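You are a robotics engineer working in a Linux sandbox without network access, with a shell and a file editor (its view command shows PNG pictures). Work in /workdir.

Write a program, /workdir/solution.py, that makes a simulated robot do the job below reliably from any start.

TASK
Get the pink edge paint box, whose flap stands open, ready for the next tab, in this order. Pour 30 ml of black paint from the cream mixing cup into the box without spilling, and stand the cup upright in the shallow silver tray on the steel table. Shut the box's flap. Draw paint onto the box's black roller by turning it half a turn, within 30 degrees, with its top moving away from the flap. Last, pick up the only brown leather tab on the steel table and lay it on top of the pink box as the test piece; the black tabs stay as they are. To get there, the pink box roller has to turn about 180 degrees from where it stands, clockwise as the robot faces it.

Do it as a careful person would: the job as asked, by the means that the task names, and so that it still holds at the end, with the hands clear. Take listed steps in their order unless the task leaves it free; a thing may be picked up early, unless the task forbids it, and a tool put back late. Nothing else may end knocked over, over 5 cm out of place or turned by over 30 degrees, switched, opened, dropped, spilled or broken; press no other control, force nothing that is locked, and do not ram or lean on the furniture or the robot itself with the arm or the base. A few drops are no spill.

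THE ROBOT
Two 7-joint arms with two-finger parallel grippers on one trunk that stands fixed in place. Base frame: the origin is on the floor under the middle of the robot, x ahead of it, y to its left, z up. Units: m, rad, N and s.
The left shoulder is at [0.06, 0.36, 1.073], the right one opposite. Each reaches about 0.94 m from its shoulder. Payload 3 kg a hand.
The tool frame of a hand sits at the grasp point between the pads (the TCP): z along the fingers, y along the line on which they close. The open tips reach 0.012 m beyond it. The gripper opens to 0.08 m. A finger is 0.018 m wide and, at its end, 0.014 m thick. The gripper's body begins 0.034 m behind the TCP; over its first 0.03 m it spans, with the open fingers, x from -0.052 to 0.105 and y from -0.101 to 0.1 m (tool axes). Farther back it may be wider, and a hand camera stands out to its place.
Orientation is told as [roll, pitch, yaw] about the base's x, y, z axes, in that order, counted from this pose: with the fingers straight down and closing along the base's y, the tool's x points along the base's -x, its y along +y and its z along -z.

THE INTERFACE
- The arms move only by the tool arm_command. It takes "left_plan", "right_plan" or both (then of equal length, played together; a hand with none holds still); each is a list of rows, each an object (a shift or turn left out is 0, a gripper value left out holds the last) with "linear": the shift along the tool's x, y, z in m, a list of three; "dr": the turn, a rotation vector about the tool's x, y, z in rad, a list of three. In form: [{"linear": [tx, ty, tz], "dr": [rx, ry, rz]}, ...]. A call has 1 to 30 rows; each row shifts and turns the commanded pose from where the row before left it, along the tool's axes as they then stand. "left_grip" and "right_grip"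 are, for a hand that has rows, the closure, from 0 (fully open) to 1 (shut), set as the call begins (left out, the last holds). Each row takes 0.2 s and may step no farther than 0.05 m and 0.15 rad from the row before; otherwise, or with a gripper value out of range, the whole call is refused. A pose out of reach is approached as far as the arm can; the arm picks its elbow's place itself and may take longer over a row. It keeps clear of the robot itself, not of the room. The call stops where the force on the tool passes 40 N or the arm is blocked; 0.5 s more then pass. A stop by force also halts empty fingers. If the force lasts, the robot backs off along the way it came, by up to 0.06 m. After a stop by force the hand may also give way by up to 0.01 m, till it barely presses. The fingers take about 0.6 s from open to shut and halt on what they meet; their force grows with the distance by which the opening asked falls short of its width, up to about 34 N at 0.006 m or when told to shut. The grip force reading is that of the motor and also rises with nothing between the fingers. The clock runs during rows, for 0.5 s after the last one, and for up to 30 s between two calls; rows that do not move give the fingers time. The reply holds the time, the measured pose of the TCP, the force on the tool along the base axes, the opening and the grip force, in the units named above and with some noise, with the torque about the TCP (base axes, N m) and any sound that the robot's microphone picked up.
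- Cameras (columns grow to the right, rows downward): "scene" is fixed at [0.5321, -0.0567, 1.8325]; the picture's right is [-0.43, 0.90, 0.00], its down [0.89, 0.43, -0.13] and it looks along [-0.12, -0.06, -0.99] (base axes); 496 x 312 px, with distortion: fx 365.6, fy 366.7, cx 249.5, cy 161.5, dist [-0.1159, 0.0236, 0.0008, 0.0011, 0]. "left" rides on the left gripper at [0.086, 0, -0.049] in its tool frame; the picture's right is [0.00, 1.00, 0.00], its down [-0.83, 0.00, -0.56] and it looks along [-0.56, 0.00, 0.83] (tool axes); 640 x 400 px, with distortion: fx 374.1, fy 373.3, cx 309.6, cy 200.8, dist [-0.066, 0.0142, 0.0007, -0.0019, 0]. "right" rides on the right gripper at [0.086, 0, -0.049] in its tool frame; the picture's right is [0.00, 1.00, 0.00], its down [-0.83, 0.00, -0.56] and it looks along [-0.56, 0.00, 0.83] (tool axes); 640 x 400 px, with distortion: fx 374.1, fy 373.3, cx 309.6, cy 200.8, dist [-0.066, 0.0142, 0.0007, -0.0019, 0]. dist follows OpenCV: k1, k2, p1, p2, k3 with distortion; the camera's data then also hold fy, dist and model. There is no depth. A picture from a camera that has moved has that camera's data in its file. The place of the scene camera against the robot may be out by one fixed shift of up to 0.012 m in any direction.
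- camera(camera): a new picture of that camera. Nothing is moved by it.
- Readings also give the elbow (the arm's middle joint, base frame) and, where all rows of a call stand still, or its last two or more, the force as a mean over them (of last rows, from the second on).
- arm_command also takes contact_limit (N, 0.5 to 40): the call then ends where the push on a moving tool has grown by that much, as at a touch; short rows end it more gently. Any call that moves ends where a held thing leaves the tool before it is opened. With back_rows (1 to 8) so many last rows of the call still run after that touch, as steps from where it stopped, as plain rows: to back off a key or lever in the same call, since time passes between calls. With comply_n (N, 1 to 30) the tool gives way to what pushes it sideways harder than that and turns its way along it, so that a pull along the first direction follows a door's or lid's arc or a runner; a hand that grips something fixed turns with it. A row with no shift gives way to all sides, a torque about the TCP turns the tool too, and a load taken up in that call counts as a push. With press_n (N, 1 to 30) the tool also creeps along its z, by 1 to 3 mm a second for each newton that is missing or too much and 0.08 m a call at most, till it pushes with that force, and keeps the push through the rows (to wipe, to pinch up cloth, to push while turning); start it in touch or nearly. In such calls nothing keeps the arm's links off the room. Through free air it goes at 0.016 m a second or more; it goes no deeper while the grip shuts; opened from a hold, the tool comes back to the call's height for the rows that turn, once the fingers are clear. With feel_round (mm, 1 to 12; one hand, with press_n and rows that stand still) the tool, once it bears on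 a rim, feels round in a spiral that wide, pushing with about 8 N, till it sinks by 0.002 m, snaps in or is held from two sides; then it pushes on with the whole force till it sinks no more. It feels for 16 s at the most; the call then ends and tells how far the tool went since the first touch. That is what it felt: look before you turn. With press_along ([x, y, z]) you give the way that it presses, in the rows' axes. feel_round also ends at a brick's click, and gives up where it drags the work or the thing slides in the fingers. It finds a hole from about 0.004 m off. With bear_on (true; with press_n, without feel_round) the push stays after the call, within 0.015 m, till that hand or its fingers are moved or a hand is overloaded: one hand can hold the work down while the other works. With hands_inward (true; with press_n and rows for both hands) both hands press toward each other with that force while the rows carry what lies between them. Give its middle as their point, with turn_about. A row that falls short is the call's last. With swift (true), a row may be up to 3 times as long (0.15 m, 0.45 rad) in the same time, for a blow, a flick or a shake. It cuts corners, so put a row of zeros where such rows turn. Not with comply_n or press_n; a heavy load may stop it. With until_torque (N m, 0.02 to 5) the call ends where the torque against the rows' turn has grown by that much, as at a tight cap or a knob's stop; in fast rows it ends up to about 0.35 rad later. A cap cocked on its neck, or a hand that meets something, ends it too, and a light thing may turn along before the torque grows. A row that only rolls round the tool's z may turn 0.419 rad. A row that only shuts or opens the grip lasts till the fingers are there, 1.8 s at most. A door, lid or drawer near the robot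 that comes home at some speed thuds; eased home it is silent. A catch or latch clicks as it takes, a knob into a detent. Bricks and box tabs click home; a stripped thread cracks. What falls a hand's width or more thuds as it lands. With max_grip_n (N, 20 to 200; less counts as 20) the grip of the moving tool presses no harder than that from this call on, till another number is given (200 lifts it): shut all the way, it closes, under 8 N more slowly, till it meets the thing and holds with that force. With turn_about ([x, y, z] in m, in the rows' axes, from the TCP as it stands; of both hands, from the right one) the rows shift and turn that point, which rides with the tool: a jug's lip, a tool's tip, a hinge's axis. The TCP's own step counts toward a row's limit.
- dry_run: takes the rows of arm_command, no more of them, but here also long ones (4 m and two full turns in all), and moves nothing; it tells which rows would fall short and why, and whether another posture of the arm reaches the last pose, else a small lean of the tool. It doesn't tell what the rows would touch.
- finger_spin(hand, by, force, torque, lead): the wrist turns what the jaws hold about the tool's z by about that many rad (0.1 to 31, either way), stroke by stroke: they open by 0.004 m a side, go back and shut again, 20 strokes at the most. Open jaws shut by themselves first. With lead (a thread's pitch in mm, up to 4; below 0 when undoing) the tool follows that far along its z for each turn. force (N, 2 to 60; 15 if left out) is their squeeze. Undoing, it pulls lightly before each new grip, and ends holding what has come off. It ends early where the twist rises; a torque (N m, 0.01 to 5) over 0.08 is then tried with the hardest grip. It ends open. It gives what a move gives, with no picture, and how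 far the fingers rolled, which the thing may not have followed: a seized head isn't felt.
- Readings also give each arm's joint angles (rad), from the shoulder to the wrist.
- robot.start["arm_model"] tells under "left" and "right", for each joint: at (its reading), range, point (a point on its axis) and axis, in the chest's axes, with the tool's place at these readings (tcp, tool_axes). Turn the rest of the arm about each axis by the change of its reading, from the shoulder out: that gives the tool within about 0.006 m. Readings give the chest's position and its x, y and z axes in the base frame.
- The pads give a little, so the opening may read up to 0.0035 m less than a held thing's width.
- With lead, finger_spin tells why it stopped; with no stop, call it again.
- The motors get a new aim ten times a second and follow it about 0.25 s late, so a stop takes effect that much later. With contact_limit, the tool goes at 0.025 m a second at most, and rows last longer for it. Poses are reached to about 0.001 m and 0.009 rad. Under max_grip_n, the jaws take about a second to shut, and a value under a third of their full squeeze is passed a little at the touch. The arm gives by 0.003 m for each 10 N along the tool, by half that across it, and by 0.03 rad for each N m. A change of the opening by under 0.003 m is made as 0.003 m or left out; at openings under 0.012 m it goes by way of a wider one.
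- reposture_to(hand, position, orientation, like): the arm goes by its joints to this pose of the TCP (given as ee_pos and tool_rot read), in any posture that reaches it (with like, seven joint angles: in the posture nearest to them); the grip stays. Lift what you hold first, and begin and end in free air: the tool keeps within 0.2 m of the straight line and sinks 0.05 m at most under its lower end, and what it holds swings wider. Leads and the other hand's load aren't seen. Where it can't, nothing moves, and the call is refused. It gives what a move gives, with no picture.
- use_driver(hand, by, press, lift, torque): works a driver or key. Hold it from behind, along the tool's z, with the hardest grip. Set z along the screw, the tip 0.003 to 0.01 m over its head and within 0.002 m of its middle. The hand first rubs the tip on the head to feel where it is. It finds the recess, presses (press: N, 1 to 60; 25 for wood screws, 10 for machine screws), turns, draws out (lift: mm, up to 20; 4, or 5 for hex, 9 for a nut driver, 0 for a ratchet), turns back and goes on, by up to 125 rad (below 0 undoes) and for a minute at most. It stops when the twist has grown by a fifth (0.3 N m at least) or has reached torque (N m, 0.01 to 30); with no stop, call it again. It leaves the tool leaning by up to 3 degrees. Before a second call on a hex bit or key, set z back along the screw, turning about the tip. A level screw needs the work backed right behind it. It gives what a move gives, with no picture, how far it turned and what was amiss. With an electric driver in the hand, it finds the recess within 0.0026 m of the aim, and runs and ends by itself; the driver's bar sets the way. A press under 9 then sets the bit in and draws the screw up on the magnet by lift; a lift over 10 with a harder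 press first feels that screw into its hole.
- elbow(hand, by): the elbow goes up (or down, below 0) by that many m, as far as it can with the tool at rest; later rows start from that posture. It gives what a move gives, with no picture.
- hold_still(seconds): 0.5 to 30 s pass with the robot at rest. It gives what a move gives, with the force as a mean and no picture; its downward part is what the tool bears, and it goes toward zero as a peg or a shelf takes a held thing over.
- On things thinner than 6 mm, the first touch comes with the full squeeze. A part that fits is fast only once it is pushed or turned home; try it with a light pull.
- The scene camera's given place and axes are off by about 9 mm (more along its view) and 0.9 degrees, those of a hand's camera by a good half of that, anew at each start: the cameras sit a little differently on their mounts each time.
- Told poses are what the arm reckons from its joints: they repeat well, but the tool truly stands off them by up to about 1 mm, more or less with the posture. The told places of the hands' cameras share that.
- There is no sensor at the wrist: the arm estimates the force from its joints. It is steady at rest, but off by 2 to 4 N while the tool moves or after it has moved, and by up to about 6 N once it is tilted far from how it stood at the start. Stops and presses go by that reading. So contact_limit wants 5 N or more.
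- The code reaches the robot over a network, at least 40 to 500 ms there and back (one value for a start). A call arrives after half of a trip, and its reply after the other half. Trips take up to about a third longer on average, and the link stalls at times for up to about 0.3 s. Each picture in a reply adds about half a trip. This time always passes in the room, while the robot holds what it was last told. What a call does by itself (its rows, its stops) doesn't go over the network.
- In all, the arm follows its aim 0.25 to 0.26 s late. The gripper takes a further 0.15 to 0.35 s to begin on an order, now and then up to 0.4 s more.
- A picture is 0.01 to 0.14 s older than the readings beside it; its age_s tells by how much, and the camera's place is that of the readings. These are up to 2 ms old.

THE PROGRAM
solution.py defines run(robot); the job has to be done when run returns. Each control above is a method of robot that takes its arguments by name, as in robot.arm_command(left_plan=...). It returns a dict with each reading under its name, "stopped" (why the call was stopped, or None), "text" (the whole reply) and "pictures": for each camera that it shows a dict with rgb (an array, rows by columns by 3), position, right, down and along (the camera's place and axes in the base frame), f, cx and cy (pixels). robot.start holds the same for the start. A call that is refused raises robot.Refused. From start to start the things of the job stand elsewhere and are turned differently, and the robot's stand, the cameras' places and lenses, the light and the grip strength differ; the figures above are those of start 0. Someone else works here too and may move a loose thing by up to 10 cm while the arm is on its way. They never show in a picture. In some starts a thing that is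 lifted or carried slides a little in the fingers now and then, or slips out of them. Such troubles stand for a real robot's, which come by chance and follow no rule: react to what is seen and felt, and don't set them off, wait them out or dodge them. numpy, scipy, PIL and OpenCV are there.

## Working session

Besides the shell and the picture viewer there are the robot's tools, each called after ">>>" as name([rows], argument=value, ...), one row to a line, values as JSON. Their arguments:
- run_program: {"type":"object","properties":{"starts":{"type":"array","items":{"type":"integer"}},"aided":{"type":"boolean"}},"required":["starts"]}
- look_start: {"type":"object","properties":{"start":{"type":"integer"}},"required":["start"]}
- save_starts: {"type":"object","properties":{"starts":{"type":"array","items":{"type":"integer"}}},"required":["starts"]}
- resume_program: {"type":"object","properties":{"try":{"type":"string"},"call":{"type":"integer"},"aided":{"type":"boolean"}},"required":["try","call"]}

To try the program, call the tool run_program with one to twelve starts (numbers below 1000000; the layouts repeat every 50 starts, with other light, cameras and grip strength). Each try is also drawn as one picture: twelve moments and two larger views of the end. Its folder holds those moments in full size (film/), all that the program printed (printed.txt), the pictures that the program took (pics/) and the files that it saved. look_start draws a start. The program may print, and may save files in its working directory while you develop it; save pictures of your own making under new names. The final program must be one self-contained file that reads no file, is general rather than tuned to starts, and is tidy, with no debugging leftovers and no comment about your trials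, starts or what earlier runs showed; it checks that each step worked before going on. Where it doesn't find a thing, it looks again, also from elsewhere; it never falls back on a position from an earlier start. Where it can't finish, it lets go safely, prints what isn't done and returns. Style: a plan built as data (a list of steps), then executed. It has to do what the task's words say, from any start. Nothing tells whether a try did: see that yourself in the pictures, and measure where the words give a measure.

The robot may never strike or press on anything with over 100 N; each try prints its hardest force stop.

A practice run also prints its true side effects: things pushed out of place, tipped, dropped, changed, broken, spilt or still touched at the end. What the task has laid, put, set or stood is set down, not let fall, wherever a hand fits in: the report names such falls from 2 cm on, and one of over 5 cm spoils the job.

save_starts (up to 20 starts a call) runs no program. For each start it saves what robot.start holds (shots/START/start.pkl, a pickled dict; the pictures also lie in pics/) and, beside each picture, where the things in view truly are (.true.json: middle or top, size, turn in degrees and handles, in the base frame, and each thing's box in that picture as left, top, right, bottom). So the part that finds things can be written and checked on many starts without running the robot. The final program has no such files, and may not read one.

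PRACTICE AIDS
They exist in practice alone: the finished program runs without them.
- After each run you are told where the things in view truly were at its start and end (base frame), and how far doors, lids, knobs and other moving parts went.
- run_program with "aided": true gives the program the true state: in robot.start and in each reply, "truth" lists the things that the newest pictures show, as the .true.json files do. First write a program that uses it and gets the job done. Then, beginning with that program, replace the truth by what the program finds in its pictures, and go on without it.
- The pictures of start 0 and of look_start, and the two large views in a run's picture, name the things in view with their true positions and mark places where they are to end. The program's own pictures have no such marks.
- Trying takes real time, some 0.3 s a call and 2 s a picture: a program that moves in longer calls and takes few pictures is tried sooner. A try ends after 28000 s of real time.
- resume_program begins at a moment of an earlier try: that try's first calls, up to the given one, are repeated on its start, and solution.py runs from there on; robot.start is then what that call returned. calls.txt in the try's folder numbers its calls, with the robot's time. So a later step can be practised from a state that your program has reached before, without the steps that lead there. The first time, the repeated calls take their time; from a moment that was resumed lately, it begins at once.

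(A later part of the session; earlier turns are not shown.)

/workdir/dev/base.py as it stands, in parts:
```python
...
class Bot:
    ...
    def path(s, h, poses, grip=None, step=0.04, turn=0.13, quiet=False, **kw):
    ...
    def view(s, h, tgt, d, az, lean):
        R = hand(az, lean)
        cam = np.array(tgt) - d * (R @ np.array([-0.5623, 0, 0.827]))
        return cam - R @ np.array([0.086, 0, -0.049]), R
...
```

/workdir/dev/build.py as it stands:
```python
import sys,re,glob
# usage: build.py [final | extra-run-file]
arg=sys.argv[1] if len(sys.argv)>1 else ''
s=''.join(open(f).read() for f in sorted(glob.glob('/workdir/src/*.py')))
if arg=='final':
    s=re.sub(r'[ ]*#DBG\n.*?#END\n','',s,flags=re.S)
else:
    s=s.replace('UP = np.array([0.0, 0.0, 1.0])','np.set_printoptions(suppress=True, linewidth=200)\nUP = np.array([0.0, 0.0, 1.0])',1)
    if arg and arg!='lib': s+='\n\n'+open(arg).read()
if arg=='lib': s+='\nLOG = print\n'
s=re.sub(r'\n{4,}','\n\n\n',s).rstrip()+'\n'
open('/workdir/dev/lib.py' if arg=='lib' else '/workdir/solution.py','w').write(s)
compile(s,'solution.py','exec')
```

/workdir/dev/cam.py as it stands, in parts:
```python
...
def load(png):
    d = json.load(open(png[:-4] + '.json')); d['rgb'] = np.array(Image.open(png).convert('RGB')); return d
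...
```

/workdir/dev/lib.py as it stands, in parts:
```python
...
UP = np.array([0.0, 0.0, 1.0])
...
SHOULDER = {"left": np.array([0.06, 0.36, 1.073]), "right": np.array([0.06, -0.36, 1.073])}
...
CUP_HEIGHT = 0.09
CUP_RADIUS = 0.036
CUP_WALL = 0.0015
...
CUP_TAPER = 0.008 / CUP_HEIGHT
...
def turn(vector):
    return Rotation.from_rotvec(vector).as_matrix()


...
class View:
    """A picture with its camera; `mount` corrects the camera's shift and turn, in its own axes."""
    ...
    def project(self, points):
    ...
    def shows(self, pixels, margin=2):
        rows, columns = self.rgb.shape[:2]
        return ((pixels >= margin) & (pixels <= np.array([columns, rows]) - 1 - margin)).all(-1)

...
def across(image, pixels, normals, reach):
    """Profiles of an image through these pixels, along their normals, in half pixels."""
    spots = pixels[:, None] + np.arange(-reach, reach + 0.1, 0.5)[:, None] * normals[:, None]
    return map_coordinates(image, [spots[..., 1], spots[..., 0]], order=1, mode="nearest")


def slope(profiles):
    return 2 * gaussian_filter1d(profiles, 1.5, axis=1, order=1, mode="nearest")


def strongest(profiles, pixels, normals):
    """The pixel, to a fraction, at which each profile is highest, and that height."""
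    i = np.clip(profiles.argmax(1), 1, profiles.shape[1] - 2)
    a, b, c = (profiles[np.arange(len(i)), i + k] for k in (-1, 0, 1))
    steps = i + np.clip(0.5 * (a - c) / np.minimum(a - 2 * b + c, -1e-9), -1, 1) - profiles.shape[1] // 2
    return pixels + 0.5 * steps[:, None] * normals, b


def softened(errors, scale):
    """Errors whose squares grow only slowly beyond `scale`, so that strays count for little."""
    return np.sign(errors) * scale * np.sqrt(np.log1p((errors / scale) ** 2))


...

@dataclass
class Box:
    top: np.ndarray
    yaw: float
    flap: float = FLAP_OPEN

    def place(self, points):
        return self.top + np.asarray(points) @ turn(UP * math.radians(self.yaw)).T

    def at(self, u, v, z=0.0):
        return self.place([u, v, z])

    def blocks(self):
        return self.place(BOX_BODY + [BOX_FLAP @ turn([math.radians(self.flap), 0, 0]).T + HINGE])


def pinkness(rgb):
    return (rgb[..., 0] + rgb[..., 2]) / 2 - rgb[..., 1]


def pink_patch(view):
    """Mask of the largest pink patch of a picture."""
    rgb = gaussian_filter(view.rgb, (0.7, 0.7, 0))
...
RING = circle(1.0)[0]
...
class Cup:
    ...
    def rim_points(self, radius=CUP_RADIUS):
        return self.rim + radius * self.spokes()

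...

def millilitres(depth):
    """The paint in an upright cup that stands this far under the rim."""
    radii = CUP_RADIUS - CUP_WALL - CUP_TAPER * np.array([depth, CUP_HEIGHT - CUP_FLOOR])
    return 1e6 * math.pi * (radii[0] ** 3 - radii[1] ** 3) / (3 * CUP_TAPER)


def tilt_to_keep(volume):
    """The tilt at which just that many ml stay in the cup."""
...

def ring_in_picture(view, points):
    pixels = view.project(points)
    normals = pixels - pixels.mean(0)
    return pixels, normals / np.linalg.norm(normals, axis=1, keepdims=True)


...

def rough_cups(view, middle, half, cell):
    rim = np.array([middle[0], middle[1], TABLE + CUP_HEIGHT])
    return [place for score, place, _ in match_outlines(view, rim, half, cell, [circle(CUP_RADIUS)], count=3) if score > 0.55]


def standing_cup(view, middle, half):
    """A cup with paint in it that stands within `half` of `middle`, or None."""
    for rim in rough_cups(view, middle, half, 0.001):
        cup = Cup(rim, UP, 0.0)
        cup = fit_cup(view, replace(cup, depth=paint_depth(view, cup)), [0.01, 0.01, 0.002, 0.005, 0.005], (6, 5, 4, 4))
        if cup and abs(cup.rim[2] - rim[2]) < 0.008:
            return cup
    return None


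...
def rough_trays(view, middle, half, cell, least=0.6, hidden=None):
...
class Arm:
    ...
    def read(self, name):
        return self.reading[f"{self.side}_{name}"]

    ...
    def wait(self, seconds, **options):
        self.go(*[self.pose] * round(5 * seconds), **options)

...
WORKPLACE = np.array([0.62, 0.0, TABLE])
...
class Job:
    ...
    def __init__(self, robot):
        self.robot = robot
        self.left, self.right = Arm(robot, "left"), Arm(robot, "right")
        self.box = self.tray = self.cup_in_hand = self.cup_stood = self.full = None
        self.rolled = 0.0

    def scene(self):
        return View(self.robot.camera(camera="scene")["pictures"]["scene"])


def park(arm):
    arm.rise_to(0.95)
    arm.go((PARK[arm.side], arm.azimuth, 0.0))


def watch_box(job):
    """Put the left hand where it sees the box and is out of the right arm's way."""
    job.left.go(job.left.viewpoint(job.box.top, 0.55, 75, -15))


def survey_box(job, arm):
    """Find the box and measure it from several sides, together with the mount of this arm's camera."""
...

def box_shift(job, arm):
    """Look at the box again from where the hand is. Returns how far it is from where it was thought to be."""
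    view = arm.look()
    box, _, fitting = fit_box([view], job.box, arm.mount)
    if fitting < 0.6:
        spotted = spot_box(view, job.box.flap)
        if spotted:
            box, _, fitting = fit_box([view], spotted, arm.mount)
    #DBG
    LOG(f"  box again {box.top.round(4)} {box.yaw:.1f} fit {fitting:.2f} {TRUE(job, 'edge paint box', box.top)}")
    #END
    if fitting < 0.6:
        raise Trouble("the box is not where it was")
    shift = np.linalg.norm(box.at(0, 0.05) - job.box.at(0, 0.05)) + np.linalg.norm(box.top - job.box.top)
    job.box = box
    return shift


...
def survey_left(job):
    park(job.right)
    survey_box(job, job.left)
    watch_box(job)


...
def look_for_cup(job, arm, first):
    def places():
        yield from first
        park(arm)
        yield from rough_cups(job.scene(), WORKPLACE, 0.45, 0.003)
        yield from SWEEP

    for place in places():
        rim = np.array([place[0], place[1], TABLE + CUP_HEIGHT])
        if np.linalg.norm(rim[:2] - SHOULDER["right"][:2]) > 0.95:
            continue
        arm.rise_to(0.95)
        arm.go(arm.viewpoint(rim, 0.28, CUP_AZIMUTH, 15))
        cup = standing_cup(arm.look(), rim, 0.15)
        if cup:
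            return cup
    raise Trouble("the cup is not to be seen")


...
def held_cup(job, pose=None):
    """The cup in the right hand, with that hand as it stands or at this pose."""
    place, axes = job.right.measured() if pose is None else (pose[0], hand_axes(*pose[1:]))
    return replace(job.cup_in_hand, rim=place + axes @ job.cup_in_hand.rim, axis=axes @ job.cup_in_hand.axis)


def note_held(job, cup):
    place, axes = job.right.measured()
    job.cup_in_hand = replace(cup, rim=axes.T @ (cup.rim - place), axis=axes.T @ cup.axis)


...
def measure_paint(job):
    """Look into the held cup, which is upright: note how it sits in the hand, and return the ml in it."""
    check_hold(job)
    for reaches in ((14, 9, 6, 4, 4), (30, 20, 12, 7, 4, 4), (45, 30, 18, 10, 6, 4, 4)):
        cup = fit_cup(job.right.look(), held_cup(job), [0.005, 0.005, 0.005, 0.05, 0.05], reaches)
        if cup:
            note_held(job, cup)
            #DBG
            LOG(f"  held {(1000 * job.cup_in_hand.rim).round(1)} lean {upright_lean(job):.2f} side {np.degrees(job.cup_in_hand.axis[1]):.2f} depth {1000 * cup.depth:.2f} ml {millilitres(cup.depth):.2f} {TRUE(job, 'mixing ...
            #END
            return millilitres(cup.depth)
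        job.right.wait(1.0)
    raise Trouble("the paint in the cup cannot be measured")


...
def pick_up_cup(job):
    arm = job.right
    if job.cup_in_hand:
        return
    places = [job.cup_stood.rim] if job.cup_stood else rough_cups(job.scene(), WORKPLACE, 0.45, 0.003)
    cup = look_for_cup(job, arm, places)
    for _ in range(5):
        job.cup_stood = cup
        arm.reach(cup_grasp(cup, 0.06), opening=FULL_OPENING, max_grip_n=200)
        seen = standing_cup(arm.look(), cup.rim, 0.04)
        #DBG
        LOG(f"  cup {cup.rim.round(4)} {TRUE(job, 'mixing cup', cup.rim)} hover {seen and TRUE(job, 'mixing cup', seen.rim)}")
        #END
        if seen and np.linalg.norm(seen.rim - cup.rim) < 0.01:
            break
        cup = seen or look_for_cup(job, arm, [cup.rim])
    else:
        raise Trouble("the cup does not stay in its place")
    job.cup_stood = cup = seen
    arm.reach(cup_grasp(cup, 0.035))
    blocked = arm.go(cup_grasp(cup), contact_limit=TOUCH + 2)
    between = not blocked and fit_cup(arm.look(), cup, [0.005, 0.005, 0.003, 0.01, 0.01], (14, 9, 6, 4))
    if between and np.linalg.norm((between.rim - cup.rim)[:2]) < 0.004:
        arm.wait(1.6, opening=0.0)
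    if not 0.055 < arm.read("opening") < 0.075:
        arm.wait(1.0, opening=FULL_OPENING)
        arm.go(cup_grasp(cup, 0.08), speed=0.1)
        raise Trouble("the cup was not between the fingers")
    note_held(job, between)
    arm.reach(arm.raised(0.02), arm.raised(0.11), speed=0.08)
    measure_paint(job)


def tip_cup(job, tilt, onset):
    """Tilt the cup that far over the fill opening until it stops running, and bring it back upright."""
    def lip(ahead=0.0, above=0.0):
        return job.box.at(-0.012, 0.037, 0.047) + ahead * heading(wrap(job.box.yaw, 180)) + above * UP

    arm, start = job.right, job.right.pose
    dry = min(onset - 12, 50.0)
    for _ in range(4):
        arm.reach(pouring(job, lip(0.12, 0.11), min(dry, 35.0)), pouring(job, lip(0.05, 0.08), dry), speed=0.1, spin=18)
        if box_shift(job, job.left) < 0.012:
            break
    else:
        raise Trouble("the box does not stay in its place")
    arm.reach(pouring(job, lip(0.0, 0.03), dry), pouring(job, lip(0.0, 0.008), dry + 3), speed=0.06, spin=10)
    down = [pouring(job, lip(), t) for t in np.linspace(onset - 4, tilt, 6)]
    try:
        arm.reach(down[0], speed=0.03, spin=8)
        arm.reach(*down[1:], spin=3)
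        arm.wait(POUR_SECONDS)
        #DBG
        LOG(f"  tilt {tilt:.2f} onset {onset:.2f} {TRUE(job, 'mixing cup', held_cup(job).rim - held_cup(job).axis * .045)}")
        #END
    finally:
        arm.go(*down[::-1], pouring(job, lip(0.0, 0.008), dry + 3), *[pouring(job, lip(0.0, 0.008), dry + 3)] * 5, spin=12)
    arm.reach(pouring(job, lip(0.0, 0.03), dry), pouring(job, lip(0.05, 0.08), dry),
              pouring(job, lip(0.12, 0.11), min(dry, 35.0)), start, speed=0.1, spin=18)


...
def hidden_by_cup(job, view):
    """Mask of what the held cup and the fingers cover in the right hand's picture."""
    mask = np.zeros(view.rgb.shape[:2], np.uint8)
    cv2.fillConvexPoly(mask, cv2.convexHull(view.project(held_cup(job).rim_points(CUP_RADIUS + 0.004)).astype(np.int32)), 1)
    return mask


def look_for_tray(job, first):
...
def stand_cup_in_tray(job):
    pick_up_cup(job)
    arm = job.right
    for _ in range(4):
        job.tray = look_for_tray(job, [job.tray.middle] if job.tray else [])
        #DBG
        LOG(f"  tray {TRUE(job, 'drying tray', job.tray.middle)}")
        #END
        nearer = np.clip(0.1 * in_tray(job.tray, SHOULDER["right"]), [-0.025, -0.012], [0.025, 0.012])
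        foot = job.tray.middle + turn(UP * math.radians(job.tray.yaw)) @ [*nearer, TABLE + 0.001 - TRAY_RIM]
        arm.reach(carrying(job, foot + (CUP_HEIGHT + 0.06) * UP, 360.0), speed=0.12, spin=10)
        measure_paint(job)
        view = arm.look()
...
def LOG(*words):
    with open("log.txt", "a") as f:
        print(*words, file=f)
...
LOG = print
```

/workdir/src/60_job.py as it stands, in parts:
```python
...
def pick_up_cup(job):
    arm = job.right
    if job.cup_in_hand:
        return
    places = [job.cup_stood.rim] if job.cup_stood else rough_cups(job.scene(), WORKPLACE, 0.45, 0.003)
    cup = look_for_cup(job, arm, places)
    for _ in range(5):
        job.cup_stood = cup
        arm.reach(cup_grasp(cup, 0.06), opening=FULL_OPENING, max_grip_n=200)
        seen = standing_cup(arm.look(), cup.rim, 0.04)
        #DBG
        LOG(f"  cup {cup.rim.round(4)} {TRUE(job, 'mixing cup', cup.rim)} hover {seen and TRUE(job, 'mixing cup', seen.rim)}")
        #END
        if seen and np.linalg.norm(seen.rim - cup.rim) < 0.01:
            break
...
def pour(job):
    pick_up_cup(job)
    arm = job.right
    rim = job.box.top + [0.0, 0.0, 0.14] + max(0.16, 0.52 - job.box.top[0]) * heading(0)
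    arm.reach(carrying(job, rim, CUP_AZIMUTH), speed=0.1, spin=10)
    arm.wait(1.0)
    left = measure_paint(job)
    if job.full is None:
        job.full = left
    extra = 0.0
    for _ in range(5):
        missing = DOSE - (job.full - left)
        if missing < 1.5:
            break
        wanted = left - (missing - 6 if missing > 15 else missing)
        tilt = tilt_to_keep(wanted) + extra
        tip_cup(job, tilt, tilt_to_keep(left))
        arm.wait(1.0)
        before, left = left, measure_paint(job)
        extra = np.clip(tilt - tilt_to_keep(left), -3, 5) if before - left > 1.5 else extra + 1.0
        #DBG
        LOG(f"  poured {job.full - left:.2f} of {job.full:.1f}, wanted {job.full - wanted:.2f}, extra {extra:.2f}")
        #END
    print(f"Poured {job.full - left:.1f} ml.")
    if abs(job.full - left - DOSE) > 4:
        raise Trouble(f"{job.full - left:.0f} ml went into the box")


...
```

```bash
cd /workdir && python - <<'E'
s=open('src/35_cup.py').read()
i=s.index('@dataclass'); j=s.index('def millilitres')
s=s[:i]+'''@dataclass
class Cup:
    """The middle of the rim, the axis toward the rim, how far under the rim the paint stands, and the grip's squash."""
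    rim: np.ndarray
    axis: np.ndarray
    depth: float
    squash: float = 0.0

    @property
    def foot(self):
        return self.rim - CUP_HEIGHT * self.axis

    def outlines(self, view):
        """The rim's outside, its inside and the paint's edge in a picture from the hand that may hold the cup."""
        spokes = RING @ turn(np.cross(UP, self.axis)).T
        spokes -= self.squash * np.outer(spokes @ view.axes[:, 0], view.axes[:, 0])
        mouth, walls = (CUP_RADIUS - CUP_WALL) * spokes, -self.axis - CUP_TAPER * spokes
        paint = mouth - walls * (self.depth * self.axis[2] + mouth[:, 2:]) / walls[:, 2:]
        return view.project(self.rim + np.stack([CUP_RADIUS * spokes, mouth, paint]))


'''+s[j:]
i=s.index('def ring_in_picture'); j=s.index('def rough_cups')
s=s[:i]+'''def outward(ring):
    normals = ring - ring.mean(0)
    return normals / np.linalg.norm(normals, axis=1, keepdims=True)


def inside_by(ring, pixels):
    return np.array([cv2.pointPolygonTest(ring.astype(np.float32), tuple(pixel), True) for pixel in pixels])


def cup_edges(view, cup, reach):
    """For the rim and for the paint: the normals, where the picture has the edge, which are clear, and which could be."""
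    grey, yellow = view.rgb.mean(-1), view.rgb[..., :2].mean(-1) - view.rgb[..., 2]
    rim, mouth, paint = cup.outlines(view)
    rim_normals, paint_normals = outward(rim), outward(paint)
    change = 0.4 * np.abs(slope(across(grey, rim, rim_normals, reach))) - slope(across(yellow, rim, rim_normals, reach))
    rim_found, rim_step = strongest(change, rim, rim_normals)
    # The paint mirrors the lamps, but ends in a dark ring: brightness with something darker beyond it is no edge.
    darkest_beyond = np.minimum.accumulate(across(grey, paint, paint_normals, reach)[:, ::-1], axis=1)[:, ::-1]
    paint_found, paint_step = strongest(slope(darkest_beyond), paint, paint_normals)
    rim_seen = view.shows(rim, reach) & (inside_by(paint, rim) < -reach - 3)
    paint_seen = view.shows(paint, reach) & (inside_by(mouth, paint) > reach / 2 + 1)
    return ((rim_normals, rim_found, rim_seen & (rim_step > 2), rim_seen),
            (paint_normals, paint_found, paint_seen & (paint_step > 3), paint_seen))


def fit_cup(view, cup, doubt, reaches):
    """Fit the cup to a picture, given the doubts of the guess's (place, height, tilt, squash). None if it does not fit."""
    def unpack(x):
        return Cup(cup.rim + x[:3], turn([x[3], x[4], 0]) @ cup.axis, cup.depth + x[5], cup.squash + x[6])

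    def errors(x):
        rim, _, paint = unpack(x).outlines(view)
        # The paint's near and far edges are blurred by reflections, so only its width tells its depth.
        paint[:, 1] += x[7] * (paint[:, 1] - paint[:, 1].mean())
        return [((ring - found) * normals).sum(1)[clear] for ring, (normals, found, clear, _) in zip((rim, paint), edges)]

    place, height, tilt, squash = doubt
    x, doubts = np.zeros(8), np.array([place, place, height, tilt, tilt, 0.03, squash, 0.01])
    for reach in reaches:
        edges = cup_edges(view, unpack(x), reach)
        x = least_squares(lambda x: np.r_[softened(np.concatenate(errors(x)), reach / 4), x / doubts], x,
                          x_scale=0.003, max_nfev=15).x
    fitting = [(np.abs(e) < 1.5).sum() / max(edge[3].sum(), 30) for e, edge in zip(errors(x), edges)]
    #DBG
    LOG(f"  cup fit {np.round(fitting, 2)} seen {[int(e[3].sum()) for e in edges]} x {(1000 * x).round(1)} squash {unpack(x).squash:.4f} ml {millilitres(unpack(x).depth):.1f}")
    #END
    return unpack(x) if min(fitting) > 0.5 else None


def paint_depth(view, cup):
    """The depth at which the paint's edge stands out best."""
    def step(depth):
        paint = replace(cup, depth=depth).outlines(view)[2]
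        normals = outward(paint)
        inside, outside = across(grey, paint - normals, normals, 1), across(grey, paint + 6 * normals, normals, 4)
        return np.median(np.log(outside.min(1) + 20) - np.log(inside.min(1) + 20))

    grey = view.rgb.mean(-1)
    return max(np.arange(0.008, CUP_HEIGHT, 0.001), key=step)


'''+s[j:]
s=s.replace('[0.01, 0.01, 0.002, 0.005, 0.005]','(0.01, 0.002, 0.005, 0.001)')
open('src/35_cup.py','w').write(s)
s=open('src/60_job.py').read()
s=s.replace('[0.005, 0.005, 0.005, 0.05, 0.05]','(0.005, 0.003, 0.05, 0.02)').replace('[0.005, 0.005, 0.003, 0.01, 0.01]','(0.005, 0.003, 0.01, 0.001)')
s=s.replace('note_held(job, between)','note_held(job, replace(between, squash=0.05))')
s=s.replace('''    cv2.fillConvexPoly(mask, cv2.convexHull(view.project(held_cup(job).rim_points(CUP_RADIUS + 0.004)).astype(np.int32)), 1)
''','''    rim = held_cup(job).outlines(view)[0]
    cv2.fillConvexPoly(mask, cv2.convexHull((rim + 12 * outward(rim)).astype(np.int32)), 1)
''')
s=s.replace('''        self.rolled = 0.0
''','''        self.rolled = 0.0
        self.overview = View(robot.start["pictures"]["scene"])
''')
s=s.replace('else rough_cups(job.scene(), WORKPLACE, 0.45, 0.003)','else rough_cups(job.overview, WORKPLACE, 0.45, 0.003)')
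s=s.replace('''        if np.linalg.norm(rim[:2] - SHOULDER["right"][:2]) > 0.95:''','''        if not 0.3 < np.linalg.norm(rim[:2] - SHOULDER["right"][:2]) < 0.95 or rim[1] > 0.1:''')
s=s.replace('''        job.tray = look_for_tray(job, [job.tray.middle] if job.tray else [])''','''        job.tray = look_for_tray(job, [job.tray] if job.tray else rough_trays(job.overview, WORKPLACE, 0.45, 0.003))''')
s=s.replace('''        yield from first
        yield from (tray.middle for tray in rough''','''        yield from (tray.middle for tray in first)
        yield from (tray.middle for tray in rough''')
s=s.replace('''    survey_box(job, job.left)
    watch_box(job)''','''    survey_box(job, job.left)
    park(job.left)''')
s=s.replace('''    arm = job.right
    rim = job.box.top + [0.0''','''    watch_box(job)
    arm = job.right
    rim = job.box.top + [0.0''')
s=s.replace('''def box_shift(job, arm):
    """Look at the box again from where the hand is. Returns how far it is from where it was thought to be."""''','''def box_shift(job, arm, least=0.0):
    """Look at the box again from where the hand is. Returns how far it has shifted; less than `least` is not noted."""''')
s=s.replace('''    shift = np.linalg.norm(box.at(0, 0.05) - job.box.at(0, 0.05)) + np.linalg.norm(box.top - job.box.top)
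    job.box = box
''','''    shift = max(np.linalg.norm(box.at(0, v) - job.box.at(0, v)) for v in (-0.04, 0.04))
    if shift >= least:
        job.box = box
''')
s=s.replace('if box_shift(job, job.left) < 0.012:','if box_shift(job, job.left, 0.006) < 0.006:')
open('src/60_job.py','w').write(s)
E
python dev/build.py lib && cat > dev/t3.py <<'E'
import sys,glob,json,time,pickle; sys.path.insert(0,'dev')
from lib import *
from cam import load
m=np.array([-1.1,0.4,-0.7,-0.9,4.4,-5.5])/1000
V={k:View(load(f'runs/013_start0/pics/{k}_right.png'),m) for k in ('039','043','047','061','075','077','080','084','097','100','102')}
c=fit_cup(V['039'],Cup(np.array([.5835,-.207,.8409]),UP,.0557),[.005,.003,.01,.001],(14,9,6,4))
c.squash=.05; v0=V.pop('039')
for k,v in V.items():
    rel=v0.axes.T@(c.rim-v0.position); ax=v0.axes.T@c.axis
    c=fit_cup(v,replace(c,rim=v.position+v.axes@rel,axis=v.axes@ax),(0.005, 0.003, 0.05, 0.02),(14,9,6,4,4)); v0=v
E
python dev/t3.py
```

```text
  cup fit [0.95 0.98] seen [58, 90] x [ 0.   0.3 -0.3 -5.  -4.   0.2  0.   4.3] squash 0.0000 ml 79.6
  cup fit [0.98 0.95] seen [61, 114] x [ 2.1 -0.9  0.1 19.2  1.2 -0.   3.4  2.4] squash 0.0534 ml 79.7
  cup fit [0.98 0.96] seen [61, 114] x [-0.   0.  -0.2 -0.9  1.1  0.1 -2.8  3.5] squash 0.0506 ml 79.5
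  cup fit [0.95 0.86] seen [61, 120] x [ 0.4 -0.1  0.8  1.7 -6.7  4.7  6.3  8.7] squash 0.0569 ml 66.8
  cup fit [0.93 0.82] seen [61, 120] x [ 0.1 -0.   0.3 -2.8 -4.2  3.6  2.6  4.5] squash 0.0595 ml 57.2
  cup fit [0.95 0.84] seen [61, 120] x [-0.   0.  -0.1  0.4  0.8  0.1 -0.8  4.6] squash 0.0587 ml 57.1
  cup fit [0.97 0.91] seen [62, 120] x [-0.1  0.  -0.3  0.4  1.4  0.1 -3.4  5.1] squash 0.0553 ml 56.9
  cup fit [0.95 0.91] seen [62, 120] x [-0.   0.  -0.1 -0.5  1.3  0.  -1.   5. ] squash 0.0543 ml 56.9
  cup fit [0.97 0.82] seen [61, 120] x [ 0.1 -0.   0.8 -1.7 -8.5  0.1  7.5 11.5] squash 0.0618 ml 56.7
  cup fit [0.97 0.88] seen [61, 120] x [-0.  -0.  -0.4  1.   4.7  0.  -4.1  5.4] squash 0.0577 ml 56.6
  cup fit [0.98 0.92] seen [61, 120] x [-0.   0.  -0.2  0.5  1.4  0.  -2.3  6.6] squash 0.0554 ml 56.6
```

```bash
cd /workdir && python - <<'E'
s=open('src/60_job.py').read()
s=s.replace('''    extra = 0.0
    for _ in range(5):''','''    for _ in range(5):''').replace('tilt_to_keep(wanted) + extra','tilt_to_keep(wanted) + job.lag').replace('''        extra = np.clip(tilt - tilt_to_keep(left), -3, 5) if before - left > 1.5 else extra + 1.0''','''        job.lag = np.clip(tilt - tilt_to_keep(left), -3, 6) if before - left > 1.5 else job.lag + 1.0''').replace('extra {extra:.2f}','lag {job.lag:.2f}')
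s=s.replace('''        arm.wait(1.0)
        before, left''','''        arm.wait(3.0)
        before, left''')
s=s.replace('''        self.rolled = 0.0
''','''        self.rolled, self.lag = 0.0, 1.5
''')
open('src/60_job.py','w').write(s)
E
python dev/build.py; cat > dev/lg.sh <<'E'
#!/bin/bash
# lg.sh RUNPREFIX [pattern]: the log without the plain arm lines
for d in /workdir/runs/$1*; do echo "== $d"; grep -E "${2:-^STEP|^  [a-bd-z]|^  cup \[|^  cup fit.*0\.[0-6]|MISS}" $d/log.txt | cut -c1-${W:-170}; done
E
chmod +x dev/lg.sh
```

```text
(no output)
```

>>> run_program(starts=[0], aided=true)

```text
start 0: the program ran to its end; ended at 257 s after 139 calls; force stops 3, the hardest at 46 N; side effects: brown tab was dropped, not set down; leather tab was let fall 5 cm into its place; picture: runs/014_start0/film.png
truly, at the start (base frame, m): mixing cup middle [0.584, -0.207, 0.795], turned 48.0 degrees; edge paint box middle [0.41, -0.144, 0.788], turned -95.0 degrees; drying tray middle [0.75, -0.195, 0.758], turned 0.0 degrees; pink paint box flap middle [0.41, -0.145, 0.838], turned to 115.0 degrees (shut 0.0, open 115.0); pink box roller middle [0.408, -0.174, 0.794], turned to 0.0 degrees (shut 0.0, open 360.0); leather tab middle [0.622, 0.09, 0.758], turned -68.0 degrees; leather tab middle [0.595, 0.08, 0.758], turned -39.0 degrees; leather tab middle [0.611, 0.09, 0.756], turned 33.0 degrees; leather tab middle [0.569, 0.092, 0.758], turned 1.0 degrees; leather tab middle [0.689, 0.126, 0.758], turned -51.0 degrees; leather tab middle [0.672, 0.112, 0.756], turned -4.0 degrees; leather tab middle [0.644, 0.098, 0.754], turned 14.0 degrees; leather tab middle [0.677, 0.121, 0.755], turned 25.0 degrees; leather tab middle [0.612, 0.094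, 0.752], turned 7.0 degrees; leather tab middle [0.576, 0.096, 0.753], turned 3.0 degrees; leather tab middle [0.566, 0.082, 0.756], turned -33.0 degrees
truly, at the end (base frame, m): mixing cup middle [0.729, -0.209, 0.797], turned 54.0 degrees; edge paint box middle [0.414, -0.157, 0.788], turned -96.0 degrees; drying tray middle [0.75, -0.195, 0.758], turned 0.0 degrees; pink paint box flap middle [0.419, -0.116, 0.807], turned to -0.0 degrees (shut 0.0, open 115.0); pink box roller middle [0.411, -0.187, 0.794], turned to 183.7 degrees (shut 0.0, open 360.0); leather tab middle [0.41, -0.048, 0.751], turned 171.0 degrees; leather tab middle [0.39, -0.018, 0.751], turned -58.0 degrees; leather tab middle [0.469, -0.046, 0.754], turned -45.0 degrees; leather tab middle [0.471, -0.025, 0.76], turned -30.0 degrees; leather tab middle [0.473, -0.032, 0.753], turned -13.0 degrees; leather tab middle [0.475, -0.068, 0.755], turned -63.0 degrees; leather tab middle [0.479, -0.028, 0.755], turned -7.0 degrees; leather tab middle [0.482, -0.026, 0.758], turned 3.0 degrees; leather tab middle [0.48, -0.041, 0.751], turned 13.0 degrees; leather tab middle [0.484, -0.056, 0.752], turned 20.0 degrees; leather tab middle [0.493, -0.049, 0.759], turned -43.0 degrees
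truly, parts that move: pink paint box flap turns from 0 (shut) to 115 (open) degrees: 115 at the start, -0 to 115 on the way, -0 at the end; pink box roller turns from 0 (shut) to 360 (open) degrees: 0 at the start, 0 to 183.7 on the way, 183.7 at the end
Poured 29.7 ml.
Turned the roller by 180 degrees.
Trying to lay the brown tab on the box: the left hand did not get there (stopped in row 3 (left hand): the held thing left the tool; the commanded pose is now the measured one).
Trying to lay the brown tab on the box: the left hand did not get there (stopped in row 19 (left hand): the held thing left the tool; the commanded pose is now the measured one).
Trying to lay the brown tab on the box: the left hand did not get there (stopped in row 4 (left hand): the force on the tool passed its limit at 46 N (the readings are from after the stop); the commanded pose is now the measured one).
Trying to lay the brown tab on the box: the left hand did not get there (stopped in row 4 (left hand): the force on the tool passed its limit at 45 N (the readings are from after the stop); the commanded pose is now the measured one).
Trying to lay the brown tab on the box: the tab is not in the fingers.
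Not done: lay the brown tab on the box.
```

```bash
cd /workdir && W=230 dev/lg.sh 014 "^STEP|^  [a-bd-z]|^  cup \[|MISS"
```

```text
== /workdir/runs/014_start0
STEP find the box with the left hand's camera
  box [ 0.4105 -0.1451  0.808 ] -4.8 mount [ 2.  -4.1  2.8 -0.5  0.2 -0.8] fit 0.89 TRUE err [ 0.5 -1.1 20. ] yaw -95.0 tilt 0
STEP find the box with the right hand's camera
  box [ 0.4102 -0.1443  0.808 ] -4.5 mount [-1.2  0.6 -0.7 -0.6  4.8 -5.1] fit 0.96 TRUE err [ 0.2 -0.3 20. ] yaw -95.0 tilt 0
STEP pick up the cup
  cup [ 0.5843 -0.2075  0.8414] TRUE err [ 0.3 -0.5 46.4] yaw 48.0 tilt 0 hover TRUE err [-0.7  0.1 45.7] yaw 48.0 tilt 0
  held [ 7.5 -0.5 -8.9] lean 34.55 side -0.23 depth 55.90 ml 79.71 TRUE err [-0.6  0.4  0.7] yaw 48.0 tilt 1
STEP pour 30 ml into the box
  held [ 7.5 -0.4 -9. ] lean 34.63 side -0.20 depth 55.94 ml 79.62 TRUE err [-0.9 -0.   0.3] yaw 48.0 tilt 0
  box again [ 0.4103 -0.1466  0.808 ] -4.8 fit 0.92 TRUE err [ 0.3 -2.6 20. ] yaw -95.0 tilt 0
  tilt 67.26 onset 60.49 TRUE err [0.3 0.  1.3] yaw 72.0 tilt 67
  held [ 9.9 -0.2 -8.9] lean 34.62 side 1.07 depth 64.76 ml 56.08 TRUE err [-0.7  0.1  0.9] yaw 45.0 tilt 1
  poured 23.54 of 79.6, wanted 24.00, lag 1.61
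  box again [ 0.4104 -0.1467  0.808 ] -4.8 fit 0.92 TRUE err [ 0.4 -2.7 20. ] yaw -95.0 tilt 0
  tilt 68.79 onset 65.65 TRUE err [1.2 0.5 0.7] yaw 70.0 tilt 69
  held [10.1 -0.5 -8.8] lean 34.52 side 0.91 depth 67.14 ml 49.95 TRUE err [-0.7  0.1  0.8] yaw 45.0 tilt 1
  poured 29.67 of 79.6, wanted 30.00, lag 1.69
STEP stand the cup in the tray
  tray [(0.85, [0.758, -0.21], 0.0), (0.58, [0.416, -0.171], 90.0), (0.57, [0.29, -0.408], 15.0)]
  tray [(0.92, [0.754, -0.198], 0.0), (0.46, [0.786, -0.196], 0.0), (0.44, [0.726, -0.22], 90.0)]
  tray TRUE err [ 4. -3.  8.] yaw 0.0 tilt 0
  held [10.  -0.6 -9.4] lean 34.68 side 1.21 depth 67.88 ml 48.08 TRUE err [-0.5  0.7  1.8] yaw 54.0 tilt 2
  tray still 0.47
r t=124.6 [ 0.7263 -0.2107  0.8193] az 360 ln 34.7 err [ 0.4  0.5 11.4] 0.2 F [-1.0, -2.1, 2.1] op 0.0657 q [ 0.49  0.7  -0.38  1.99 -0.66 -0.14 -2.18] MISS stopped in row 13 (right hand): the force on the tool changed by as much 
  foot [ 0.7296 -0.208   0.7542] met 0.8307 TRUE err [-0.4  1.2  1.2] yaw 54.0 tilt 1
  tray [(0.83, [0.746, -0.198], 0.0), (0.44, [0.71, -0.198], 0.0), (0.4, [0.754, -0.228], 18.0)]
STEP shut the flap
  box again [ 0.4109 -0.145   0.808 ] -4.7 fit 0.86 TRUE err [ 0.9 -1.  20. ] yaw -95.0 tilt 0
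l t=145.2 [ 0.4145 -0.1021  0.815 ] az 175 ln 0.0 err [-0.2 -0.   5.4] 0.1 F [-0.4, -0.1, 1.9] op 0.0 q [ 0.46  0.55  0.44  2.08 -0.41  0.6   1.11] MISS stopped in row 8 (left hand): the force on the tool changed by as much as was
  flap met 0.8204 TRUE -0.0
STEP turn the roller half a turn
  box again [ 0.4109 -0.1452  0.808 ] -4.9 fit 0.87 TRUE err [-0.1 -1.2 20. ] yaw -95.0 tilt 0
l t=153.0 [ 0.4087 -0.1679  0.821 ] az 175 ln 0.0 err [-0.1 -0.9  4.3] 0.3 F [-1.0, 0.0, 2.4] op 0.0 q [ 0.58  0.66  0.43  1.87 -0.41  0.7   1.16] MISS stopped in row 7 (left hand): the force on the tool changed by as much as was 
  roller met 0.8253 rolled 40.9 TRUE 40.4
l t=159.0 [ 0.4086 -0.1678  0.821 ] az 175 ln 0.0 err [ 0.5 -0.5  4.3] 0.3 F [-2.1, -0.1, 2.6] op 0.0 q [ 0.58  0.65  0.43  1.87 -0.4   0.7   1.16] MISS stopped in row 7 (left hand): the force on the tool changed by as much as was
  roller met 0.8253 rolled 83.7 TRUE 84.8
l t=165.2 [ 0.4091 -0.1676  0.821 ] az 175 ln 0.0 err [ 0.5 -0.2  4.4] 0.2 F [-1.1, -0.6, 2.2] op 0.0 q [ 0.59  0.65  0.42  1.88 -0.4   0.7   1.15] MISS stopped in row 7 (left hand): the force on the tool changed by as much as was
  roller met 0.8254 rolled 126.9 TRUE 125.5
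l t=171.4 [ 0.4088 -0.1677  0.821 ] az 175 ln 0.0 err [ 0.3 -1.   4.4] 0.2 F [-0.7, 0.0, 2.2] op 0.0 q [ 0.59  0.65  0.42  1.88 -0.4   0.7   1.15] MISS stopped in row 7 (left hand): the force on the tool changed by as much as was 
  roller met 0.8254 rolled 168.8 TRUE 172.0
l t=177.2 [ 0.4086 -0.1732  0.821 ] az 175 ln 0.0 err [-0.2  0.5  4.5] 0.3 F [-0.8, 0.8, 2.4] op 0.0 q [ 0.6   0.66  0.41  1.86 -0.39  0.7   1.16] MISS stopped in row 6 (left hand): the force on the tool changed by as much as was 
  roller met 0.8255 rolled 180.5 TRUE 181.0
  box again [ 0.4109 -0.1456  0.808 ] -4.9 fit 0.93 TRUE err [-0.1 -1.6 20. ] yaw -95.0 tilt 0
STEP lay the brown tab on the box
  tabs [(0.44, [0.3931, 0.3668], 106), (0.43, [0.3931, 0.3668], 106), (0.4, [0.393, 0.3669], 106), (0.33, [0.3931, 0.3669], 106)]
  tabs [(0.37, [0.3927, 0.3681], 105), (0.36, [0.3927, 0.3681], 105), (0.33, [0.3927, 0.3682], 106), (0.32, [0.3928, 0.368], 106)]
  tab [0.3927 0.3681 0.752 ] TRUE err [0.7 0.1 1. ] yaw 106.0 tilt 0
l t=192.3 [0.3926 0.3681 0.758 ] az 105 ln 0.0 err [-0.4  0.7  4.6] 0.2 F [-1.1, -0.7, 1.0] op 0.027 q [-0.04  0.28 -0.01  2.87 -0.1  -0.01 -1.24] MISS stopped in row 9 (left hand): the force on the tool passed its limit at 40 N (
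  tab met 0.7626 opening 0.0144
l t=199.7 [0.4247 0.0138 0.82  ] az 175 ln 0.0 err [-25.6 289.1 -14.3] 56.4 F [-1.8, 0.1, 1.0] op 0.0 q [ 0.07  0.1   0.08  2.88 -0.06  0.17 -0.86] MISS stopped in row 3 (left hand): the held thing left the tool; the commanded pos
STEP lay the brown tab on the box
  tabs [(0.44, [0.3622, 0.3751], 50), (0.39, [0.3622, 0.3751], 50), (0.35, [0.3623, 0.3752], 50), (0.33, [0.3622, 0.3751], 49)]
  tabs [(0.33, [0.3622, 0.3757], 49), (0.33, [0.3622, 0.3757], 49), (0.31, [0.3622, 0.3757], 49), (0.28, [0.3622, 0.3757], 49)]
  tab [0.3622 0.3757 0.752 ] TRUE err [ 1.2 -0.3  1. ] yaw 50.0 tilt 0
l t=213.1 [0.3622 0.3754 0.758 ] az 49 ln 0.0 err [-0.4  0.7  4.2] 0.2 F [-2.0, 0.3, 2.0] op 0.027 q [-0.05  0.26  0.08  2.95  0.31 -0.06 -2.57] MISS stopped in row 9 (left hand): the force on the tool changed by as much as was as
  tab met 0.7622 opening 0.0144
l t=223.5 [0.4247 0.0138 0.82  ] az 175 ln 0.0 err [ 0.9  0.3 -1.6] 0.8 F [-0.9, -0.1, 1.6] op 0.0076 q [ 1.16  0.37 -0.36  2.37  0.28  0.44  0.48] MISS stopped in row 19 (left hand): the held thing left the tool; the commanded po
STEP lay the brown tab on the box
  tabs [(0.31, [0.4092, -0.0482], 170), (0.2, [0.4094, -0.0482], 171), (0.16, [0.4093, -0.0482], 170), (0.1, [0.4095, -0.0483], 170)]
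  tabs [(0.37, [0.41, -0.049], 171), (0.36, [0.4099, -0.0489], 171), (0.34, [0.4099, -0.049], 171), (0.3, [0.41, -0.049], 171)]
  tab [ 0.41  -0.049  0.752] TRUE err [-0. -1.  1.] yaw 171.0 tilt 180
l t=231.9 [ 0.41  -0.049  0.774] az 171 ln 0.0 err [ 1.2 -1.8 45.3] 2.4 F [-1.1, 0.4, 5.0] op 0.027 q [ 1.23  0.44 -0.34  2.26  0.37  0.46  0.41] MISS stopped in row 4 (left hand): the force on the tool passed its limit at 46 N (t
STEP lay the brown tab on the box
  tabs [(0.31, [0.4095, -0.0479], 171), (0.21, [0.4096, -0.048], 171), (0.15, [0.4095, -0.0477], 171), (0.11, [0.4096, -0.048], 170)]
  tabs [(0.36, [0.4099, -0.0493], 171), (0.35, [0.4099, -0.0493], 171), (0.34, [0.4099, -0.0493], 171), (0.29, [0.41, -0.0493], 171)]
  tab [ 0.4099 -0.0493  0.752 ] TRUE err [-0.1 -1.3  1. ] yaw 171.0 tilt 180
l t=241.1 [ 0.4099 -0.0493  0.774 ] az 171 ln 0.0 err [ 2.6 -4.1 27. ] 3.0 F [-1.8, 1.9, 6.3] op 0.027 q [ 1.25  0.49 -0.34  2.25  0.44  0.42  0.38] MISS stopped in row 4 (left hand): the force on the tool passed its limit at 45 N
STEP lay the brown tab on the box
  tabs [(0.29, [0.4097, -0.0477], 171), (0.23, [0.4097, -0.0479], 171), (0.14, [0.4096, -0.0476], 171), (0.14, [0.4097, -0.0479], 171)]
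  tabs [(0.36, [0.4099, -0.0492], 170), (0.35, [0.4098, -0.0492], 171), (0.34, [0.4097, -0.0492], 171), (0.3, [0.4099, -0.0492], 171)]
  tab [ 0.4099 -0.0492  0.752 ] TRUE err [-0.1 -1.2  1. ] yaw 171.0 tilt 180
l t=251.7 [ 0.4106 -0.0495  0.758 ] az 170 ln 0.0 err [ 0.9  0.3 21.9] 0.3 F [-0.2, 1.5, 2.4] op 0.027 q [ 1.28  0.56 -0.38  2.21  0.48  0.44  0.36] MISS stopped in row 3 (left hand): the force on the tool changed by as much as wa
  tab met 0.7799 opening 0.0
```

```bash
cd /workdir && awk '/STEP lay/{c++} c>=1&&c<=2' runs/014_start0/log.txt | grep -v "^  " | cut -c1-175; ls runs/014_start0/pics | grep left.png | tail -12 | tr '\n' ' '; grep -n "" runs/014_start0/calls.txt | sed -n 138,160p | cut -c1-200; cat dev/m5.py | head -60
```

```text
STEP lay the brown tab on the box
l t=184.4 [0.5112 0.2108 1.0655] az 170 ln 30.0 err [-0.1 -0.6  0.2] 0.2 F [0.8, -1.5, 1.5] op 0.0 q [-0.02  0.12  0.32  1.89  0.03  1.65  0.14] 
l t=188.0 [0.3931 0.3668 0.824 ] az 106 ln 0.0 err [-0.1  0.2  1.4] 0.3 F [-0.7, 0.6, 1.9] op 0.027 q [-0.09 -0.    0.06  2.93 -0.    0.22 -1.31] 
l t=189.9 [0.3927 0.3681 0.774 ] az 105 ln 0.0 err [-0.3 -0.1  0.6] 0.2 F [-2.3, -0.8, 2.1] op 0.027 q [-0.05  0.22  0.    2.89 -0.1   0.03 -1.25] 
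l t=192.3 [0.3926 0.3681 0.758 ] az 105 ln 0.0 err [-0.4  0.7  4.6] 0.2 F [-1.1, -0.7, 1.0] op 0.027 q [-0.04  0.28 -0.01  2.87 -0.1  -0.01 -1.24] MISS stopped in row 9 (left 
l t=193.2 [0.3922 0.3688 0.7628] az 106 ln 0.1 err [ 0.1  0.  -0.2] 0.1 F [-1.0, -0.7, 0.8] op 0.027 q [-0.04  0.28 -0.01  2.87 -0.1  -0.01 -1.24] 
l t=196.2 [0.3922 0.3688 0.7627] az 106 ln 0.1 err [ 0.1  0.  -0.1] 0.1 F [-1.0, -0.7, 0.8] op 0.0144 q [-0.04  0.28 -0.01  2.87 -0.1  -0.01 -1.24] 
l t=198.1 [0.3923 0.3688 0.8027] az 106 ln 0.1 err [-0.3  0.1 -0.7] 0.0 F [-0.9, -0.6, -0.4] op 0.0144 q [-0.1   0.1   0.06  2.92 -0.06  0.13 -1.28] 
l t=199.7 [0.4247 0.0138 0.82  ] az 175 ln 0.0 err [-25.6 289.1 -14.3] 56.4 F [-1.8, 0.1, 1.0] op 0.0 q [ 0.07  0.1   0.08  2.88 -0.06  0.17 -0.86] MISS stopped in row 3 (left
STEP lay the brown tab on the box
l t=201.1 [0.3991 0.3029 0.9   ] az 119 ln 0.2 err [-0.1  0.3 -0.4] 0.2 F [-0.9, 0.0, 0.3] op 0.0 q [ 0.08 -0.27  0.1   2.9   0.05  0.52 -0.94] 
l t=203.8 [0.5112 0.2108 1.0655] az 170 ln 30.0 err [-0.3 -0.1 -0.2] 0.3 F [-1.1, -0.4, 1.3] op 0.0 q [0.02 0.12 0.29 1.9  0.03 1.65 0.13] 
l t=208.7 [0.3622 0.3751 0.824 ] az 50 ln 0.0 err [-0.2 -0.7  0.3] 0.2 F [-0.4, -0.9, 1.2] op 0.027 q [ 0.17 -0.06 -0.24  3.02 -0.08  0.19 -2.28] 
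l t=210.6 [0.3622 0.3757 0.774 ] az 49 ln 0.0 err [-0.1 -0.6  0.3] 0.3 F [-1.1, -0.5, 2.1] op 0.027 q [ 0.01  0.2   0.03  2.96  0.32 -0.02 -2.56] 
l t=213.1 [0.3622 0.3754 0.758 ] az 49 ln 0.0 err [-0.4  0.7  4.2] 0.2 F [-2.0, 0.3, 2.0] op 0.027 q [-0.05  0.26  0.08  2.95  0.31 -0.06 -2.57] MISS stopped in row 9 (left ha
l t=214.1 [0.3618 0.3761 0.7624] az 49 ln -0.1 err [ 0.1  0.  -0.3] 0.1 F [-2.2, 0.1, 2.1] op 0.027 q [-0.05  0.26  0.08  2.95  0.31 -0.06 -2.57] 
l t=217.0 [0.3618 0.3761 0.7623] az 49 ln -0.1 err [ 0.1  0.  -0.2] 0.1 F [-2.0, 0.1, 1.9] op 0.0144 q [-0.05  0.26  0.08  2.95  0.31 -0.06 -2.57] 
l t=218.9 [0.3619 0.3761 0.8022] az 49 ln -0.1 err [ 0.2 -0.3  0.2] 0.0 F [-0.4, -1.3, -0.1] op 0.0144 q [ 0.21  0.05 -0.22  3.    0.13  0.09 -2.43] 
l t=223.5 [0.4247 0.0138 0.82  ] az 175 ln 0.0 err [ 0.9  0.3 -1.6] 0.8 F [-0.9, -0.1, 1.6] op 0.0076 q [ 1.16  0.37 -0.36  2.37  0.28  0.44  0.48] MISS stopped in row 19 (lef
095_left.png 120_left.png 123_left.png 125_left.png 135_left.png 138_left.png 148_left.png 150_left.png 155_left.png 157_left.png 161_left.png 164_left.png 138:138 255.0 s arm_command
139:139 256.9 s arm_command
import sys,pickle; sys.path.insert(0,'dev')
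from cam import *
from base import rpy_to_R
o=[];st0=[]
for s in range(50):
    st=pickle.load(open(f'shots/{s}/start.pkl','rb'))
    for h in ('left','right'):
        R=rpy_to_R(st[h+'_tool_rot']);d=st['pictures'][h]
        o.append(np.r_[R.T@(d['position']-st[h+'_ee_pos']),R.T@d['along']])
    st0.append(np.r_[st['left_ee_pos'],st['right_ee_pos'],st['left_tool_rot'],st['right_tool_rot']])
o=np.array(o);print(o.mean(0).round(4),o.std(0).round(4)); st0=np.array(st0);print(st0.min(0),st0.max(0),sep='\n')
tiles=[]
for s in (1,3,8,11,16,20,23,24,38,44,48,6):
    d=load(f'shots/{s}/pics/000_scene.png'); C=Cam(d)
    T=json.load(open(f'shots/{s}/pics/000_scene.true.json'))['things']
    b=[t for t in T if t['name']=='edge paint box'][0]['centre']
    X,Y=np.meshgrid(np.arange(0.2,0.95,0.002)+b[0],np.arange(-0.22,0.38,0.002)+b[1],indexing='ij')
    uv=C.proj(np.dstack([X,Y,np.full(X.shape,0.75)])).astype(np.float32)
    im=cv2.remap(C.rgb,uv[...,0],uv[...,1],cv2.INTER_CUBIC)
    im[10::50,10::50]=(255,0,0);im[11::50,10::50]=(255,0,0);im[10::50,11::50]=(255,0,0);im[11::50,11::50]=(255,0,0)
    cv2.putText(im,f'{s} {b[0]} {b[1]}',(2,12),0,0.45,(0,255,0))
    tiles.append(im)
Image.fromarray(np.vstack([np.hstack(tiles[i*6:i*6+6]) for i in range(2)])).save('tmp/m.png')
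```

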